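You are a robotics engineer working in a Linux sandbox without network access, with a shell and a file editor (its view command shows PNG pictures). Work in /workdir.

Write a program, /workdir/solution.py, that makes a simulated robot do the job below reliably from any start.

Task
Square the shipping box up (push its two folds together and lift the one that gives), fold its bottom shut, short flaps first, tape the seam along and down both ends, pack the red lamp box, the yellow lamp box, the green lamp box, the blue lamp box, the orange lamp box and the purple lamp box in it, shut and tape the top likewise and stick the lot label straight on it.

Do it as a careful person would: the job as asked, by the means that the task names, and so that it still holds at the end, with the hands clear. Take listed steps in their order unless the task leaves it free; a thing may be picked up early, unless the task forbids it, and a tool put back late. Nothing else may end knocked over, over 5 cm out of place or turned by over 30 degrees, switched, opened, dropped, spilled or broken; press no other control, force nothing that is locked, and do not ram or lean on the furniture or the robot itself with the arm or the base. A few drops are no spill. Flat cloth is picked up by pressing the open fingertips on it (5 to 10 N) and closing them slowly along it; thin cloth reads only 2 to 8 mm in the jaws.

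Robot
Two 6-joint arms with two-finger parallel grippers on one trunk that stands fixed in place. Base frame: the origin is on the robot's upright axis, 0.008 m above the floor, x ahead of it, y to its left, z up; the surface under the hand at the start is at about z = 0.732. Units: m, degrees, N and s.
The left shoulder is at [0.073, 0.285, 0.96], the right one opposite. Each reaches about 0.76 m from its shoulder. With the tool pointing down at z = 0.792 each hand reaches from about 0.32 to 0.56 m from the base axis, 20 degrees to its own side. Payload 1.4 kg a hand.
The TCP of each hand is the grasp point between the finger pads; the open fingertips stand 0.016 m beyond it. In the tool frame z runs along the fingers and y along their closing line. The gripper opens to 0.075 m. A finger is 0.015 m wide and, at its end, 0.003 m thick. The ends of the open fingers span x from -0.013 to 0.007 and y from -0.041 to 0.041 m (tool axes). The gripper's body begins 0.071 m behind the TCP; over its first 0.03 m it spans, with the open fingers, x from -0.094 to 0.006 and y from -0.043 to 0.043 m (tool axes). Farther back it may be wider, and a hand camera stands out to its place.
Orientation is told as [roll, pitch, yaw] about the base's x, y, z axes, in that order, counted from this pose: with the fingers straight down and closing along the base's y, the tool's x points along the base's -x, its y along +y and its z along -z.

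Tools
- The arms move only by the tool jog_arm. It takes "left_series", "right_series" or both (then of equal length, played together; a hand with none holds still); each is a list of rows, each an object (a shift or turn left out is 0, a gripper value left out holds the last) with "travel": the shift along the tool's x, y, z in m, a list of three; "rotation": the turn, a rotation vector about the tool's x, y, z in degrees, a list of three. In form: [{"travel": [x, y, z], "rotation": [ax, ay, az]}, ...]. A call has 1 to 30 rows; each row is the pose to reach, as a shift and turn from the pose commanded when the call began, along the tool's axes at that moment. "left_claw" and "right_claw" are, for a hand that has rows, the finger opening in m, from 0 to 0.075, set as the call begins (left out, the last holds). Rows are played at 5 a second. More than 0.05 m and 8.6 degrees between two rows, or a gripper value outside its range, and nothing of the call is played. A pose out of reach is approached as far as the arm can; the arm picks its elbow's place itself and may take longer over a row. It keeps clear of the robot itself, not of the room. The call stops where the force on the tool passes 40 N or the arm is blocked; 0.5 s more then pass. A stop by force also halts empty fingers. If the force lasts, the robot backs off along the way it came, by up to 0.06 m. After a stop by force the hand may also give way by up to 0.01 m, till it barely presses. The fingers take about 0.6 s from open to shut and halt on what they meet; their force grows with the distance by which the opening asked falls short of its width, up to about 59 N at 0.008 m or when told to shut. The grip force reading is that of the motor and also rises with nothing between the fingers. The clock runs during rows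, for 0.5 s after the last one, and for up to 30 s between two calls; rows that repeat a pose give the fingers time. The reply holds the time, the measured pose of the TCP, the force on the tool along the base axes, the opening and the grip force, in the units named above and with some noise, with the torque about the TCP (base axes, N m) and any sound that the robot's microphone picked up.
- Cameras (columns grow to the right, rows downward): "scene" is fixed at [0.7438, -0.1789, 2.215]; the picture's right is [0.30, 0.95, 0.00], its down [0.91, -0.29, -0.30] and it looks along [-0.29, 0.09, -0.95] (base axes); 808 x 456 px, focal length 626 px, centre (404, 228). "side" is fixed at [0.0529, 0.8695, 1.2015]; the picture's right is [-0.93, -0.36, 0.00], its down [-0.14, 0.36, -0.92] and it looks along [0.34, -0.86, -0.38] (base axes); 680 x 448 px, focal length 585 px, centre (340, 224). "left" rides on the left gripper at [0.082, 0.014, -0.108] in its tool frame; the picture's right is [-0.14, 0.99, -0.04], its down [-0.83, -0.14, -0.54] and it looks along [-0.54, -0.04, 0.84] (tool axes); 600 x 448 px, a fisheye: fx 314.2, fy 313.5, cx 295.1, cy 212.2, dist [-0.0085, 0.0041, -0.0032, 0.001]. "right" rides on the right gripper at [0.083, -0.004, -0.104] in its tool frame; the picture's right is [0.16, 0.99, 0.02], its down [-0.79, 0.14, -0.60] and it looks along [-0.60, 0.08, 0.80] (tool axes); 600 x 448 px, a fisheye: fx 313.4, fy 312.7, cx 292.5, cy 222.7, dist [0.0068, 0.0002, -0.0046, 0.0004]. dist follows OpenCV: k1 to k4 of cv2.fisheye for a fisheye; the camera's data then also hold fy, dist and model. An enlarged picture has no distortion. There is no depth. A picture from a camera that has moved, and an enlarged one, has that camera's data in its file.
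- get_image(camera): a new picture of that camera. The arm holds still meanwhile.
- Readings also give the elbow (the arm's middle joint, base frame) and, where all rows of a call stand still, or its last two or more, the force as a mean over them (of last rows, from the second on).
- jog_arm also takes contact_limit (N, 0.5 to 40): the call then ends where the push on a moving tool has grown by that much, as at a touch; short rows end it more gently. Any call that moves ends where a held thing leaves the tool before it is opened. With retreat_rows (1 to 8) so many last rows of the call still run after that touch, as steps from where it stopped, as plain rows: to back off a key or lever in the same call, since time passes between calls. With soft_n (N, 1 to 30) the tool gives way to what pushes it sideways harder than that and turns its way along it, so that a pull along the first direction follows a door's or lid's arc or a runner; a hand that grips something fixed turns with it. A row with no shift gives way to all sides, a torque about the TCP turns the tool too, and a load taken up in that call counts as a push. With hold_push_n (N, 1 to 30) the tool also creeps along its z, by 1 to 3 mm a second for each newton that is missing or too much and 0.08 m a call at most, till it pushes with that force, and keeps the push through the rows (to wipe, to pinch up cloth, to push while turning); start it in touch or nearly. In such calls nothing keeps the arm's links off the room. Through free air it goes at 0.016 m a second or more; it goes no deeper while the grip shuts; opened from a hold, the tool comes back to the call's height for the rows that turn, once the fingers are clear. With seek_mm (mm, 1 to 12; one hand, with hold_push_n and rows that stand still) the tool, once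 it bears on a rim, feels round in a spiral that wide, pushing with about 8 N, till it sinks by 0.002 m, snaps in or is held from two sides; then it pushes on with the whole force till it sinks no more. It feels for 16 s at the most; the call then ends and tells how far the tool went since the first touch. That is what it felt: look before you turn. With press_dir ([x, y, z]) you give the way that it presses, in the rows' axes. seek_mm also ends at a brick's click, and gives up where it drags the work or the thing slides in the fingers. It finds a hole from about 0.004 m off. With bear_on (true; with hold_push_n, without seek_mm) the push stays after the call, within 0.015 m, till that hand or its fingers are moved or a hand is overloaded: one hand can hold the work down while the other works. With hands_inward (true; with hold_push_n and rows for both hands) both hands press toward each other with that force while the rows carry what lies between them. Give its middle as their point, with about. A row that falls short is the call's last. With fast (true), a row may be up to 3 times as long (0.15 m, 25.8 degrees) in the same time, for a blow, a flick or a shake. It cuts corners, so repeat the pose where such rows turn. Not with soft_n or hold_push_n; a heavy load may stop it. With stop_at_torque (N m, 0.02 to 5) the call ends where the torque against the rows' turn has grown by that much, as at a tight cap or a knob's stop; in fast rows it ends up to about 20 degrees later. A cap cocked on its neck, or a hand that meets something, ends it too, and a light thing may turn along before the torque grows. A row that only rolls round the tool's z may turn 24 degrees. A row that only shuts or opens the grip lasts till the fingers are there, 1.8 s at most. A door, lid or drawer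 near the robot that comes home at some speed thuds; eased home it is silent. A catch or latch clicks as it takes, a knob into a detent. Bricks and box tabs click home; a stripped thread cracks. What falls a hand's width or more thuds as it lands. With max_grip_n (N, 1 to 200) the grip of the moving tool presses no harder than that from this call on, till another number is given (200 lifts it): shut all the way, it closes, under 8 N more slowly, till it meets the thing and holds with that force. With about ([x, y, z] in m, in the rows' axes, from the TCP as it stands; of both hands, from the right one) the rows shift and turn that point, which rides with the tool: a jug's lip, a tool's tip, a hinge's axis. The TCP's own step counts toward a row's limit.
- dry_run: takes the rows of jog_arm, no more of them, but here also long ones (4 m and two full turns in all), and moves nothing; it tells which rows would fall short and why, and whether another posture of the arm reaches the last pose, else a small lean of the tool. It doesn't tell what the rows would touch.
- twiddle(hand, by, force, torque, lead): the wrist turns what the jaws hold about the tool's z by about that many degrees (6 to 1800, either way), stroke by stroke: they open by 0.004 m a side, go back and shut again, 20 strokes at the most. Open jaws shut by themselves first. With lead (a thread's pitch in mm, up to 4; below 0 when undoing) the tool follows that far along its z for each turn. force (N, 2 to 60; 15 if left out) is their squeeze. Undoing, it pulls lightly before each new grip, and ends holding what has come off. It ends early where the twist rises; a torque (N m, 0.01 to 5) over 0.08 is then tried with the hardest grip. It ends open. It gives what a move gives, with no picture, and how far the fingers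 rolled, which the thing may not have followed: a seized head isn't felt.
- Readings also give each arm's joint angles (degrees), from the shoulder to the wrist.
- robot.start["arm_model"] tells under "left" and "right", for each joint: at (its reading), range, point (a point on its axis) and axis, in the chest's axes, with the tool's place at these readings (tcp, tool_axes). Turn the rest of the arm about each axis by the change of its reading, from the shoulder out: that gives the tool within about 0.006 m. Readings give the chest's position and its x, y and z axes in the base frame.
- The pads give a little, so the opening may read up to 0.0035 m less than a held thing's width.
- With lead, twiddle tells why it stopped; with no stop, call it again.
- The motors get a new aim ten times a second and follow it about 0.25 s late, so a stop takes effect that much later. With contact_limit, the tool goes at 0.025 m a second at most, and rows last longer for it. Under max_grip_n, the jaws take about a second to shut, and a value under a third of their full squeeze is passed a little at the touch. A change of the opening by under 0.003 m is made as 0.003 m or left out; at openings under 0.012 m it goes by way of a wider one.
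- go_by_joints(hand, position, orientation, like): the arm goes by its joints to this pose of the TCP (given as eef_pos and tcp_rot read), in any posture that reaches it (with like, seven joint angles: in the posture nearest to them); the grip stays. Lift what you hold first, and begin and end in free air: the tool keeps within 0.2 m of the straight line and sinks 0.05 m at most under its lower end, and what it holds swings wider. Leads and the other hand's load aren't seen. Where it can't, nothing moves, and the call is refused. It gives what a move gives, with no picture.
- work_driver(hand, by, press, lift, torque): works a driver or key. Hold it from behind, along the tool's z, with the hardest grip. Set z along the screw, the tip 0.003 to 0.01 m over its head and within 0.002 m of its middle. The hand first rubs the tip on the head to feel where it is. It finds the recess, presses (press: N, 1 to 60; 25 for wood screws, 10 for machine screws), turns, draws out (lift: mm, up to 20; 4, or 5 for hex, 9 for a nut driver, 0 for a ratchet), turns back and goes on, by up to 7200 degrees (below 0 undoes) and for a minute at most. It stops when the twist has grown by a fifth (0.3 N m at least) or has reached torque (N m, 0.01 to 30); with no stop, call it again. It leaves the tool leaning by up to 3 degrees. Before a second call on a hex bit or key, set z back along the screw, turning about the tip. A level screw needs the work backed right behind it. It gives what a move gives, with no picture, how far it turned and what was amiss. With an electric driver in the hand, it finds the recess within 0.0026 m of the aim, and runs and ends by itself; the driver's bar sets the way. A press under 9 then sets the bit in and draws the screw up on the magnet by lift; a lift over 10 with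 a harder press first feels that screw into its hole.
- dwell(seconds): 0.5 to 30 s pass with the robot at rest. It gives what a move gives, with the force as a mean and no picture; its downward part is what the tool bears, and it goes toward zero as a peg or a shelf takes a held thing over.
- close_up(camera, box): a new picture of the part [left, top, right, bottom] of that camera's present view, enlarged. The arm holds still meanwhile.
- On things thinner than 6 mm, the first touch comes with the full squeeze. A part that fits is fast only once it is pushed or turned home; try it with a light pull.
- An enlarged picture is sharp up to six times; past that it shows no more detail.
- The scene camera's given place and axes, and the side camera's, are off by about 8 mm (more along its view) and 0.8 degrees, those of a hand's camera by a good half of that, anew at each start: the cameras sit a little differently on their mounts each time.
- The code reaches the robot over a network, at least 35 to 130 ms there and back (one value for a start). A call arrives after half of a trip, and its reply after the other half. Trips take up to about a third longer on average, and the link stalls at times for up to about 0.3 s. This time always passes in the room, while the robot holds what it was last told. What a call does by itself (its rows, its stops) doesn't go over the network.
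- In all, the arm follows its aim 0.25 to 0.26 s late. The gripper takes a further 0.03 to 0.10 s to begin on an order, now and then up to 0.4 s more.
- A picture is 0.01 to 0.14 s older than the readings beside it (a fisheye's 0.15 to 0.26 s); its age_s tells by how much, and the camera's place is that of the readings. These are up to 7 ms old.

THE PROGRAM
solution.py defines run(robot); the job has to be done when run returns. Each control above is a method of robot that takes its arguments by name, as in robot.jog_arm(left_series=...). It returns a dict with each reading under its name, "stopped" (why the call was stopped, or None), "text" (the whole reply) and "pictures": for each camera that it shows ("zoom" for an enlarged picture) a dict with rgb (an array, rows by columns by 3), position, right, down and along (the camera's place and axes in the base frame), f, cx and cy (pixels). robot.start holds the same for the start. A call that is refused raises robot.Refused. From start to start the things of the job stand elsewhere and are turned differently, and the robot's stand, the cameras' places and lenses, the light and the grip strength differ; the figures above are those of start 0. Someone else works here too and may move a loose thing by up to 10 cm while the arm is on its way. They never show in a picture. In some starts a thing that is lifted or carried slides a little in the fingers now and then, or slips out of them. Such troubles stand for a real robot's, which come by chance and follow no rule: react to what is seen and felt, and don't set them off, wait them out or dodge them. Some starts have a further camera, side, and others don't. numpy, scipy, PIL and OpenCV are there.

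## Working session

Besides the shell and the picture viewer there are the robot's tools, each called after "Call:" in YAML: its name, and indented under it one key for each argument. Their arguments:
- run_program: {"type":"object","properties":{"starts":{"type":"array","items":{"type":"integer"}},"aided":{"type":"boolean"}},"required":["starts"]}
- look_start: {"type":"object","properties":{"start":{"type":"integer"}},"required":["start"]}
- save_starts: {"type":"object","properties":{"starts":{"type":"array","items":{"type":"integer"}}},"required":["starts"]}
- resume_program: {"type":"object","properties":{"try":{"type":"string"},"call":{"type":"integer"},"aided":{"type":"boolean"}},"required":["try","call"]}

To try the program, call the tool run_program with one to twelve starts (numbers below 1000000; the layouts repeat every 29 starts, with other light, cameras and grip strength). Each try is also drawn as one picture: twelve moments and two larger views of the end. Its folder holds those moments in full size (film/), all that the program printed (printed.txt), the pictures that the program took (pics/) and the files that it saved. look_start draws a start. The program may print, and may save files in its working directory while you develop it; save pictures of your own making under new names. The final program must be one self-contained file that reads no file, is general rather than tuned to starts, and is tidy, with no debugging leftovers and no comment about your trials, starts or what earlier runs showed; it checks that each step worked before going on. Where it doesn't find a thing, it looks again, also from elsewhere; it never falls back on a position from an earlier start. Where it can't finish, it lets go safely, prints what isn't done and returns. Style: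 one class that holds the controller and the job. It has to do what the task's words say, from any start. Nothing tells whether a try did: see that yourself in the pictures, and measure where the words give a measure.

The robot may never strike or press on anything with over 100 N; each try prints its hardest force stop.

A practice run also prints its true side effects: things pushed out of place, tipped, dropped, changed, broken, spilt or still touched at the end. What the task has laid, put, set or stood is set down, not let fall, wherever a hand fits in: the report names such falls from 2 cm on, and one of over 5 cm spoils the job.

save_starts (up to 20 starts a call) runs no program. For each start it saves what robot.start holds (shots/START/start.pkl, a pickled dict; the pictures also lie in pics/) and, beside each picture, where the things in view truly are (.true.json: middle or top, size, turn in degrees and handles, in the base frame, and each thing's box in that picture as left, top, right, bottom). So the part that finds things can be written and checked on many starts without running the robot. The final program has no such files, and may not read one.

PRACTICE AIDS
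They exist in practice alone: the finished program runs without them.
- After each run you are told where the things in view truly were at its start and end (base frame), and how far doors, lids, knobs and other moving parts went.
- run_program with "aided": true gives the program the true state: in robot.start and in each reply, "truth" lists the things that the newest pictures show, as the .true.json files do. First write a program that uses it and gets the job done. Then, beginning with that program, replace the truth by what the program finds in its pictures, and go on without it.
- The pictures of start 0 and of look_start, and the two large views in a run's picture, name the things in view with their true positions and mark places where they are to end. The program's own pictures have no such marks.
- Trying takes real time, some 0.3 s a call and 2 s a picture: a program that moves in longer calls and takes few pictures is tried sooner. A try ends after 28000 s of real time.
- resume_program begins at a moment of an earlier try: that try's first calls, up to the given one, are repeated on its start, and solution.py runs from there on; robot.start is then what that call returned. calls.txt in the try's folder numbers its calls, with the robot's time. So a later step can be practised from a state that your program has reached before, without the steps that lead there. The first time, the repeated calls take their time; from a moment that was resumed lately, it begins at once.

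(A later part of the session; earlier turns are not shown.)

```bash
cd /workdir && ls && wc -l src/*.py
```

```text
cal
dev
exp
pics
py
runs
shots
solution.py
src
start0
tools
view
  165 src/00_head.py
  177 src/10_kin.py
  158 src/20_motion.py
  209 src/30_vision.py
   65 src/35_shapes.py
   86 src/38_calib.py
  134 src/40_survey.py
   96 src/50_gun.py
  139 src/55_square.py
    3 src/99_end.py
 1232 total
```

```bash
cd /workdir && cat src/00_head.py src/10_kin.py src/20_motion.py
```

```text
"""Erects, packs, tapes and labels a shipping box with two soft arms.

Units are m, degrees and N. A hand's pose is that of the point between its fingertips.
The box's axes are u (along the seam, to the robot's right), a (across it, away from
the robot) and up.
"""
import itertools
from collections import namedtuple
from functools import partial
from types import SimpleNamespace

import cv2
import numpy as np
from scipy.optimize import differential_evolution, least_squares
from scipy.spatial.transform import Rotation

Aim = namedtuple("Aim", "p R force moment")
Block = namedtuple("Block", "centre R half")

X, Y, Z = np.eye(3)
ZERO = np.zeros(3)
HANDS = ("left", "right")
OTHER = {"left": "right", "right": "left"}
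SIDE = {"left": 1, "right": -1}

# The robot.
JOINTS = [0, 1, 3, 4, 5, 6]
STIFFNESS = np.array([80, 80, 80, 10, 10, 10])  # N m per radian
SAG = np.array([[0, 0.26, 0, 0, 0, 0], [0, 0.15, 0.15, 0, 0, 0], [0, 0.04, 0.04, 0.4, 0, 0]])  # under each level link
DOWN = np.diag([-1.0, 1.0, -1.0])
TIP = 0.016
OPEN = 0.075
BENT_ELBOW = 24
MAP_CORNER, MAP_CELL = np.array([0, -1]), 0.005

# The things.
LENGTH, WIDTH, HEIGHT, FLAP, BOARD = 0.22, 0.15, 0.111, 0.075, 0.004
FOLDS = np.array([[-LENGTH / 2 - 0.001, 0], [LENGTH / 2 + WIDTH + 0.002, 0]])
LAMP_SIDE, LAMP_HEIGHT = 0.046, 0.085
HUES = {"red": 0, "yellow": 51, "green": 133, "blue": 220, "orange": 27, "purple": 267}
LABEL, FEEDER = np.array([0.06, 0.09, 0]), np.array([0.12, 0.118, 0.075])
PAPER = np.array([1.08, 1.14, 1.3])  # its colour against that of the card
GUN_HALF, GUN_WEIGHT, GUN_CENTRE = 0.029, 4, np.array([0.05, 0.01, 0])
HANDLE = Block(np.array([-0.064, 0, 0]), np.eye(3), np.array([0.064, 0.011, 0.016]))
HUB, ROLLER = np.array([0.059, 0.029, 0]), np.array([0.166, -0.037, 0])


def vec(*values):
    return np.array(values, float)


def unit(v):
    return v / np.linalg.norm(v, axis=-1, keepdims=True)


def mix(angle, first, second):
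    """The direction that lies angle degrees from first toward second."""
    return np.cos(np.radians(angle)) * first + np.sin(np.radians(angle)) * second


def spin(rotation_vector):
    return Rotation.from_rotvec(np.array(rotation_vector, float), degrees=True).as_matrix()


def unspin(R):
    return Rotation.from_matrix(R).as_rotvec(degrees=True)


def frame(z, y):
    """Axes with this z and a y as near to the given one as can be."""
    z = unit(z)
    y = unit(y - z * (y @ z))
    return np.stack([np.cross(y, z), y, z], 1)


def wrap(angle, period=360):
    return (angle + period / 2) % period - period / 2


def heading(v):
    return np.degrees(np.arctan2(v[1], v[0]))


def angle_about(first, second, axis):
    return np.degrees(np.arctan2(np.cross(first, second) @ axis, first @ second))


def aim(p, R, force=ZERO, at=None):
    """A pose of a hand, with the force that it exerts at its tip or at another point."""
    return Aim(p, R, force, ZERO if at is None else np.cross(at - p, force))


def shifted(goal, by):
    """An aim that lies by this much from another, without its force."""
    return aim(goal.p + by, goal.R)


def corners(block):
    signs = np.array(list(itertools.product((-1, 1), repeat=3)))
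    return block.centre + signs * block.half @ block.R.T


def rod(start, end, radius):
    """Balls (x, y, z, radius) that fill a rod."""
    count = int(np.ceil(np.linalg.norm(np.subtract(end, start)) / max(0.012, radius))) + 1
    return np.c_[np.linspace(start, end, count), np.full(count, radius)]


def wire(blocks):
    """Small balls along the edges of blocks."""
    balls = []
    for block in blocks:
        ticks = [np.linspace(-1, 1, int(half / 0.012) + 2) if half > 0.003 else [0] for half in block.half]
        points = np.array([point for point in itertools.product(*ticks)
                           if sum(abs(t) == 1 or len(line) == 1 for t, line in zip(point, ticks)) > 1])
        balls.append(np.c_[block.centre + points * block.half @ block.R.T, np.full(len(points), 0.002)])
    return np.vstack(balls)


def block_gap(balls, block):
    """The least distance from a block of each set of balls."""
    over = np.abs((balls[..., :3] - block.centre) @ block.R) - block.half
    outside = np.linalg.norm(np.maximum(over, 0), axis=-1)
    return (outside + np.minimum(over.max(-1), 0) - balls[..., 3]).min(-1)


def ball_gap(balls, others):
    """The least distance from the other balls of each set of balls."""
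    p, o = balls[..., :3], others[:, :3]
    squares = (p * p).sum(-1)[..., None] + (o * o).sum(-1) - 2 * p @ o.T
    return (np.sqrt(np.maximum(squares, 0)) - balls[..., 3:] - others[:, 3]).min((-1, -2))


class BoxPacker:
    """The controller and the job."""

    def __init__(self, robot):
        self.robot = robot
        self.reply = robot.start
        self.random = np.random.default_rng(0)
        self.arms = {hand: self.read_arm(hand) for hand in HANDS}
        for hand, arm in self.arms.items():
            model = robot.start["arm_model"][hand]
            axes = np.array(model["tool_axes"]).T
            tip = np.add(model["tcp"], robot.start["chest position"]) + TIP * axes[:, 2]
            arm.zero = arm.sign * (self.joints_for(hand, tip, axes)[0] - np.array(model["at"])[JOINTS])
            self.take_measured_as_commanded(hand)
        self.lenses = dict(robot.start["pictures"])
        self.camera_errors = {camera: np.zeros(6) for camera in self.lenses}
        self.mounts = {camera: self.mount_of(camera, picture) for camera, picture in self.lenses.items()}
        self.card = {}
        self.heard = []
        self.table = 0.74
        self.clutter = []
        self.inland = None
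        self.places = {}
        self.rim = None
        self.gun_hold = None
        self.obstacles = {
            "robot": [Block(vec(0.02, 0, 0.84), np.eye(3), vec(0.135, 0.455, 0.035)),
                      Block(vec(-0.05, 0, 1.3), np.eye(3), vec(0.05, 0.05, 0.45))],
            "room": [Block(vec(0.8, 0, 0.42), np.eye(3), vec(0.6, 1, 0.42)),
                     Block(vec(1.1, 0, 0.5), np.eye(3), vec(0.5, 1, 0.5)),
                     Block(vec(0, -1.12, 1), np.eye(3), vec(2, 0.5, 1))]}

    # ------------------------------------------------------------------ the arms' geometry

    def read_arm(self, hand):
        """Link lengths and joint ranges from the robot's own model of an arm."""
        model = self.robot.start["arm_model"][hand]
        chest = np.array(self.robot.start["chest position"])
        points, axes = np.array(model["point"])[JOINTS] + chest, unit(np.array(model["axis"])[JOINTS])
        tool = np.array(model["tool_axes"]).T
        wrist = points[5] + axes[5] * ((points[4] - points[5]) @ axes[5])
        links = np.diff([*points[1:4], wrist], axis=0)
        low, high = np.array(model["range"], float)[JOINTS].T
        low[2] = BENT_ELBOW
        return SimpleNamespace(
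            base=vec(*points[0, :2], points[1, 2]), shoulder=np.linalg.norm((points[1] - points[0])[:2]),
            links=np.linalg.norm(np.cross(links, axes[1]), axis=1),
            wrist=tool.T @ (wrist - chest - model["tcp"]) - TIP * Z, low=low + 1.5, high=high - 1.5,
            sign=np.sign([axes[0, 2], 1, 1, 1, axes[4] @ np.cross(axes[1], links[2]), axes[5] @ tool[:, 2]]),
            zero=np.zeros(6), offsets=np.zeros(6), shift=ZERO, claw=OPEN, load=None)

    def chain(self, hand, q):
        """Joint points, joint axes, tip and tool axes at the joint angles q (one posture or many)."""
        arm = self.arms[hand]
        g = np.moveaxis(arm.zero + arm.sign * q, -1, 0)[..., None]
        out, across = mix(g[0], X, Y), mix(g[0], Y, -X)
        points = [arm.base + 0 * out, arm.base + arm.shoulder * out]
        for length, pitch in zip(arm.links, np.cumsum(g[1:4], axis=0)):
            along = mix(pitch, out, -Z)
            points.append(points[-1] + length * along)
        fifth = np.cross(across, along)
        z = mix(g[4], along, np.cross(fifth, along))
        x = mix(g[5], fifth, np.cross(z, fifth))
        R = np.stack([x, np.cross(z, x), z], -1)
        axes = np.stack([Z + 0 * out, across, across, across, fifth, z], -2) * arm.sign[:, None]
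        return np.stack(points + points[-1:], -2), axes, points[-1] - R @ arm.wrist, R

    def joints_for(self, hand, p, R):
        """The joint angles at which a pose is read, and the room left to the joints' ends."""
        arm = self.arms[hand]
        wrist = p + R @ arm.wrist - arm.base
        azimuth = heading(wrist)
        out, across, z = mix(azimuth, X, Y), mix(azimuth, Y, -X), R[:, 2]
        along = unit(z - across * (z @ across))
        fifth = np.cross(across, along)
        upper, fore, last = arm.links
        reach = wrist - last * along - arm.shoulder * out
        span = np.linalg.norm(reach)
        rise = heading((reach @ out, reach[2]))
        first, second = (np.degrees(np.arccos(np.clip((a * a + span * span - b * b) / (2 * a * span), -1, 1)))
                         for a, b in ((upper, fore), (fore, upper)))
        pitches = np.diff([0, -rise - first, second - rise, heading((along @ out, -along[2]))])
        g = vec(azimuth, *pitches, angle_about(along, z, fifth), angle_about(fifth, R[:, 0], z))
        middle = (arm.low + arm.high) / 2
        q = middle + wrap(arm.sign * (g - arm.zero) - middle)
        return q, min((q - arm.low).min(), (arm.high - q).min()) + 500 * min(0, upper + fore - span)

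    def errors(self, hand, q):
        """How far the joints truly stand from their readings: by their zero errors and by sagging."""
        arm = self.arms[hand]
        pitches = np.cumsum((arm.zero + arm.sign * q)[..., 1:4], -1)
        return arm.offsets + np.cos(np.radians(pitches)) @ SAG

    def posture(self, hand, pose):
        """Like joints_for, for a pose that the hand is truly to take."""
        arm = self.arms[hand]
        q, room = self.joints_for(hand, pose[0] - arm.shift, pose[1])
        beyond = room - min((q - arm.low).min(), (arm.high - q).min())
        q = q - self.errors(hand, q)
        return q, min((q - arm.low).min(), (arm.high - q).min()) + beyond

    def pose_at(self, hand, q):
        """Where the hand truly is when its joints read q."""
        arm = self.arms[hand]
        p, R = self.chain(hand, q + self.errors(hand, q))[2:]
        return aim(p + arm.shift, R)

    def read_pose(self, hand):
        R = Rotation.from_euler("xyz", self.reply[hand + "_tcp_rot"], degrees=True).as_matrix() @ DOWN
        return self.reply[hand + "_eef_pos"] + TIP * R[:, 2], R

    def joints(self, hand):
        return self.joints_for(hand, *self.read_pose(hand))[0]

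    def pose(self, hand):
        return self.pose_at(hand, self.joints(hand))

    def opening(self, hand):
        return self.reply[hand + "_gripper_width"]

    def give(self, hand, q, goal):
        """How far the soft joints give under the aim's force and the hand's load."""
        points, axes, p, R = self.chain(hand, q + self.arms[hand].offsets)
        moments = np.cross(p - points, goal.force) + goal.moment
        load = self.arms[hand].load
        if load:
            moments += np.cross(p + R @ load.centre - points, load.weight * Z)
        return np.degrees((axes * moments).sum(1) / STIFFNESS)

    def command(self, hand, goal):
        """The joint command for an aim. Out of reach, the tool leans to keep its tip in place."""
        arm = self.arms[hand]
        q, _ = self.posture(hand, goal)
        give = self.give(hand, q, goal)
        low, high = np.maximum(arm.low, arm.low - give), np.minimum(arm.high, arm.high - give)
        if (q < low).any() or (q > high).any():
            def miss(trial):
                pose = self.pose_at(hand, trial)
                return np.r_[1000 * (pose.p - goal.p), 0.25 * unspin(pose.R @ goal.R.T)]
            q = least_squares(miss, np.clip(q, low + 0.1, high - 0.1), bounds=(low, high), max_nfev=25).x
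        return np.clip(q + self.give(hand, q, goal), arm.low, arm.high)

    def room(self, hand, goal):
        """The degrees left to the joints' ends at an aim."""
        arm = self.arms[hand]
        q, room = self.posture(hand, goal)
        q = q + self.give(hand, q, goal)
        return min(room, (q - arm.low).min(), (arm.high - q).min())

    def balls(self, hand, q, claw=None, loaded=True):
        """Balls that fill an arm, its hand and what that holds (one posture or many)."""
        arm = self.arms[hand]
        half = (arm.claw if claw is None else claw) / 2
        parts = [rod((-0.044, 0, -0.186), (-0.044, 0, -0.116), 0.031), [(0.088, 0, -0.129, 0.022)],
                 rod((-0.02, 0, -0.141), (0.07, 0, -0.131), 0.008)]
        parts += [rod((x, -0.033, -0.096), (x, 0.033, -0.096), 0.011) for x in (-0.004, -0.044, -0.084)]
        for side in (-1, 1):
            outline = vec((0.003, half + 0.02, -0.082), (0.003, half + 0.0015, -0.002),
                          (-0.006, half + 0.0015, -0.002), (-0.048, half + 0.008, -0.053),
                          (-0.092, half + 0.012, -0.075), (0.003, half + 0.02, -0.082)) * (1, side, 1)
            parts += [rod(start, end, 0.0025)[1:] for start, end in zip(outline, outline[1:])]
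        parts = np.vstack(parts + ([arm.load.balls] if arm.load and loaded else []))
        points, axes, p, R = self.chain(hand, q + arm.offsets)
        shoulder, elbow, forearm, wrist = (points[..., i, :] for i in range(1, 5))
        crook = elbow + 0.05 * np.cross(unit(forearm - elbow), axes[..., 1, :])
        motor = wrist + 0.055 * np.cross(unit(wrist - forearm), axes[..., 1, :])
        links = np.concatenate([[shoulder - 0.05 * Z], np.linspace(shoulder, elbow, 7), np.linspace(crook, forearm, 7),
                                np.linspace(wrist, motor, 3)])
        centres = np.concatenate([np.moveaxis(links, 0, -2), p[..., None, :] + parts[:, :3] @ np.swapaxes(R, -1, -2)], -2)
        radii = np.r_[[0.045] * 8, [0.04] * 7, [0.037] * 3, parts[:, 3]]
        return np.concatenate([centres + arm.shift, np.broadcast_to(radii, centres.shape[:-1])[..., None]], -1)

    @staticmethod
    def on_map(field, points):
        cells = np.clip(np.round((points[..., :2] - MAP_CORNER) / MAP_CELL).astype(int), 0, np.array(field.shape) - 1)
        return field[cells[..., 0], cells[..., 1]]

    def gap(self, balls, ignore=()):
        """How far sets of balls keep from the obstacles."""
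        gaps = [block_gap(balls, block) for name, blocks in self.obstacles.items() if name not in ignore
                for block in blocks]
        for field, height in self.clutter:
            above = np.maximum(balls[..., 2] - self.table - height, 0)
            gaps.append((np.hypot(self.on_map(field, balls), above) - balls[..., 3]).min(-1))
        return np.min(gaps, 0)

    def clearance(self, hand, q, ignore=(), claw=None, touch=()):
        """How far postures keep from the obstacles, from the arm itself and from the space that the other arm needs.

        The fingers and what they hold may touch the obstacles named in touch.
        """
        balls = self.balls(hand, q, claw)
        apart = np.linalg.norm(balls[..., :8, None, :3] - balls[..., None, 18::2, :3], axis=-1)
        gaps = [self.gap(balls[..., 2:, :], (*ignore, *touch)),
                (apart - balls[..., :8, 3:] - balls[..., None, 18::2, 3]).min((-1, -2))]
        body = balls[..., balls.reshape(-1, *balls.shape[-2:])[0, :, 3] > 0.005, :]
        gaps += [block_gap(body, block) for name in touch for block in self.obstacles[name]]
        if "arm" not in ignore:
            gaps.append(ball_gap(balls, self.balls(OTHER[hand], self.arms[OTHER[hand]].commanded)) - 0.02)
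        return np.min(gaps, 0)

    def ease(self, hand, aims, ignore=(), claw=None, touch=("table",)):
        """How well a hand can take these aims: 1 with room to spare, below 0 where it can't."""
        room = min(self.room(hand, goal) for goal in aims)
        if room < -15:
            return room / 5
        gap = self.clearance(hand, np.array([self.posture(hand, goal)[0] for goal in aims]), ignore, claw, touch).min()
        return min(1, room / 8) / 2 + min(1, gap / 0.015) / 2 + min(0, room / 8, gap / 0.008)

    # ------------------------------------------------------------------ moving

    def call(self, tool, **arguments):
        reply = getattr(self.robot, tool)(**arguments)
        if "left_eef_pos" in reply:
            self.reply = reply
        self.heard += str(reply.get("heard", "")).replace(",", " ").split()
        return reply

    def take_measured_as_commanded(self, hand):
        arm = self.arms[hand]
        arm.commanded, arm.goal, arm.in_step = self.joints(hand), self.pose(hand), False

    def play(self, rows, claws=None, **options):
        """Plays joint commands, as many for one hand as for the other."""
        rows = {hand: np.vstack([self.arms[hand].commanded, q]) for hand, q in rows.items()}
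        pieces = 1
        for hand, q in rows.items():
            p, R = self.chain(hand, np.linspace(q[:-1], q[1:], 11))[2:]
            shifts = np.linalg.norm(np.diff(p, axis=0), axis=2)
            turns = np.degrees(np.linalg.norm(np.diff(R, axis=0), axis=(2, 3))) / np.sqrt(2)
            pieces = np.maximum(pieces, np.ceil(10 * np.maximum(shifts / 0.045, turns / 8).max(0)))
            self.arms[hand].claw = (claws or {}).get(hand, self.arms[hand].claw)
        rows = {hand: np.vstack([np.linspace(a, b, int(n) + 1)[1:] for a, b, n in zip(q, q[1:], pieces)])
                for hand, q in rows.items()}
        done = 0
        while done < pieces.sum():
            arguments = {hand + "_claw": float(claw) for hand, claw in (claws or {}).items()}
            for hand, q in rows.items():
                arm = self.arms[hand]
                origin, axes = self.chain(hand, arm.commanded)[2:]
                p, R = self.chain(hand, q[done:done + 30])[2:]
                travels = (p - TIP * R[:, :, 2] - origin) @ axes + TIP * Z
                arguments[hand + "_series"] = [{"travel": travel.tolist(), "rotation": turn.tolist()}
                                               for travel, turn in zip(travels, unspin(axes.T @ R))]
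                arm.commanded = q[done:done + 30][-1]
            reply = self.call("jog_arm", **arguments, **options)
            stopped = reply["stopped"] or ("out of reach" if "out of reach" in reply["text"] else None)
            if stopped:
                self.call("dwell", seconds=0.8)
                for hand in HANDS:
                    self.take_measured_as_commanded(hand)
                if "held thing" not in stopped:
                    raise RuntimeError("a move was cut short: " + stopped)
                done += int(stopped.split()[3]) - 1 if stopped.split()[3].isdigit() else 29
                return self.play({hand: q[min(done, len(q) - 1):] for hand, q in rows.items()}, claws, **options)
            done += 30

    def between(self, ways, step, turn, starts=None):
        """Aims at most a step and a turn apart, on straight lines through each hand's aims."""
        last = dict(starts or {hand: self.arms[hand].goal for hand in ways})
        rows = {hand: [] for hand in ways}
        for goals in zip(*ways.values()):
            turns = [unspin(goal.R @ last[hand].R.T) for hand, goal in zip(ways, goals)]
            count = max(max(np.linalg.norm(goal.p - last[hand].p) / step, np.linalg.norm(by) / turn)
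                        for hand, goal, by in zip(ways, goals, turns))
            for hand, goal, by in zip(ways, goals, turns):
                start, last[hand] = last[hand], goal
                for share in np.linspace(0, 1, max(1, int(np.ceil(count - 1e-6))) + 1)[1:]:
                    blend = Aim(*(a + share * (b - a) for a, b in zip(start, goal)))
                    rows[hand].append(blend._replace(R=spin(share * by) @ start.R))
        return rows

    def move(self, ways, step=0.015, turn=6, claws=None):
        """Moves one hand or both on straight lines through lists of aims."""
        rows = self.between(ways, step, turn)
        self.play({hand: [self.command(hand, row) for row in rows[hand]] for hand in ways}, claws)
        for hand, way in ways.items():
            self.arms[hand].goal = way[-1]

    def grip(self, hand, claw, force=200):
        goal = self.arms[hand].goal
        self.play({hand: [self.command(hand, goal)] * 3}, {hand: claw}, max_grip_n=force)
        self.arms[hand].goal = goal

    def route(self, hand, start, end, margin=0.02):
        """Postures that lead clear of everything from start to end."""
        arm = self.arms[hand]
        ends = np.array([start, end])
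        tips, slack = self.pose_at(hand, ends).p, self.clearance(hand, ends) - 0.002

        def free(a, b):
            q = np.linspace(a, b, int(np.abs(b - a).max() / 3) + 3)
            away = np.linalg.norm(self.pose_at(hand, q).p[:, None] - tips, axis=2)
            return (self.clearance(hand, q) >= np.minimum(margin, (slack + 0.15 * away).min(1))).all()

        if free(start, end):
            return [end]
        for lift in (0.05, 0.1, 0.16):
            raised = [self.command(hand, shifted(self.pose_at(hand, q), (tips[:, 2].max() + lift - tip[2]) * Z))
                      for q, tip in zip(ends, tips)]
            if free(start, raised[0]) and free(*raised) and free(raised[1], end):
                return [*raised, end]
        for spread in (15, 30, 45):
            vias = start + self.random.random((300, 1)) * (end - start) + self.random.normal(0, spread, (300, 6))
            vias = np.clip(vias, arm.low + 3, arm.high - 3)
            vias = vias[(self.clearance(hand, vias) > margin) & self.faces_outward(hand, vias)]
            from_start, to_end = [], []
            for via in sorted(vias, key=lambda q: np.linalg.norm((ends - q) * (1, 1, 1, 1, 1, 0.3), axis=1).sum())[:40]:
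                leaves, arrives = free(start, via), free(via, end)
                if leaves and arrives:
                    return [via, end]
                from_start += [via] * int(leaves)
                to_end += [via] * int(arrives)
            for first, second in itertools.product(from_start[:5], to_end[:5]):
                if free(first, second):
                    return [first, second, end]
        raise RuntimeError(f"the {hand} arm finds no clear way")

    def faces_outward(self, hand, q):
        """Whether the wrist lies well ahead of the arm's upright axis, where its posture is plain."""
        wrist = self.chain(hand, q)[0][..., 4, :] - self.arms[hand].base
        return (wrist * mix(q[..., :1], X, Y)).sum(-1) > 0.09

    def travel(self, hand, goal, claw=None):
        """Takes a hand through free air to an aim."""
        arm = self.arms[hand]
        if not arm.in_step:
            self.fall_in_step(hand)
        arm.claw = arm.claw if claw is None else claw
        end = self.command(hand, goal)
        sag = self.give(hand, end, goal)
        way = self.route(hand, self.joints(hand), end - sag)
        way = [np.clip(q + self.give(hand, q, goal), arm.low, arm.high) for q in way[:-1]] + [end]
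        self.play({hand: way}, None if claw is None else {hand: claw})
        arm.goal = goal
        if not arm.in_step:
            self.fall_in_step(hand)

    def fall_in_step(self, hand):
        """Rows count from the pose last commanded: after a stop, this makes that pose known again."""
        arm = self.arms[hand]
        q = np.clip(arm.commanded, arm.low, arm.high)
        p, R = self.chain(hand, q)[2:]
        try:
            reply = self.call("go_by_joints", hand=hand, position=(p - TIP * R[:, 2]).tolist(),
                              orientation=Rotation.from_matrix(R @ DOWN).as_euler("xyz", degrees=True).tolist(),
                              like=np.insert(q, 2, 0).tolist())
        except self.robot.Refused:
            return
        arm.commanded, arm.in_step = q, not reply["stopped"]

    def stand_back(self, hand, points=None):
        """Folds an arm away to where it hides the least of the table, or of these points, from the scene camera."""
        if points is None:
            points = self.patch(vec(0.5, 0, self.table), 0.22, 0.55, 0.055).reshape(-1, 3)
        eye = self.camera_pose("scene")[0]
        rays = unit(np.asarray(points) - eye)
        q = np.array([(SIDE[hand] * swing, lift, bend, nod, 90, 0) for swing in range(-30, 121, 15)
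                      for lift, bend, nod in ((-25, 110, 75), (-40, 112, 72), (-55, 108, 78))], float)
        q = q[self.clearance(hand, q) > 0.025]
        balls = self.balls(hand, q)
        misses = np.linalg.norm(np.cross(balls[:, :, None, :3] - eye, rays), axis=-1) - balls[:, :, 3:]
        hidden = (misses.min(1) < 0.02).mean(1)
        far = np.abs(q - self.joints(hand)).max(1)
        near = self.pose_at(hand, q).p[:, 1] * SIDE[hand] < 0.25
        self.travel(hand, self.pose_at(hand, q[np.argmin(hidden + 0.05 * near + far / 5000)]))
```

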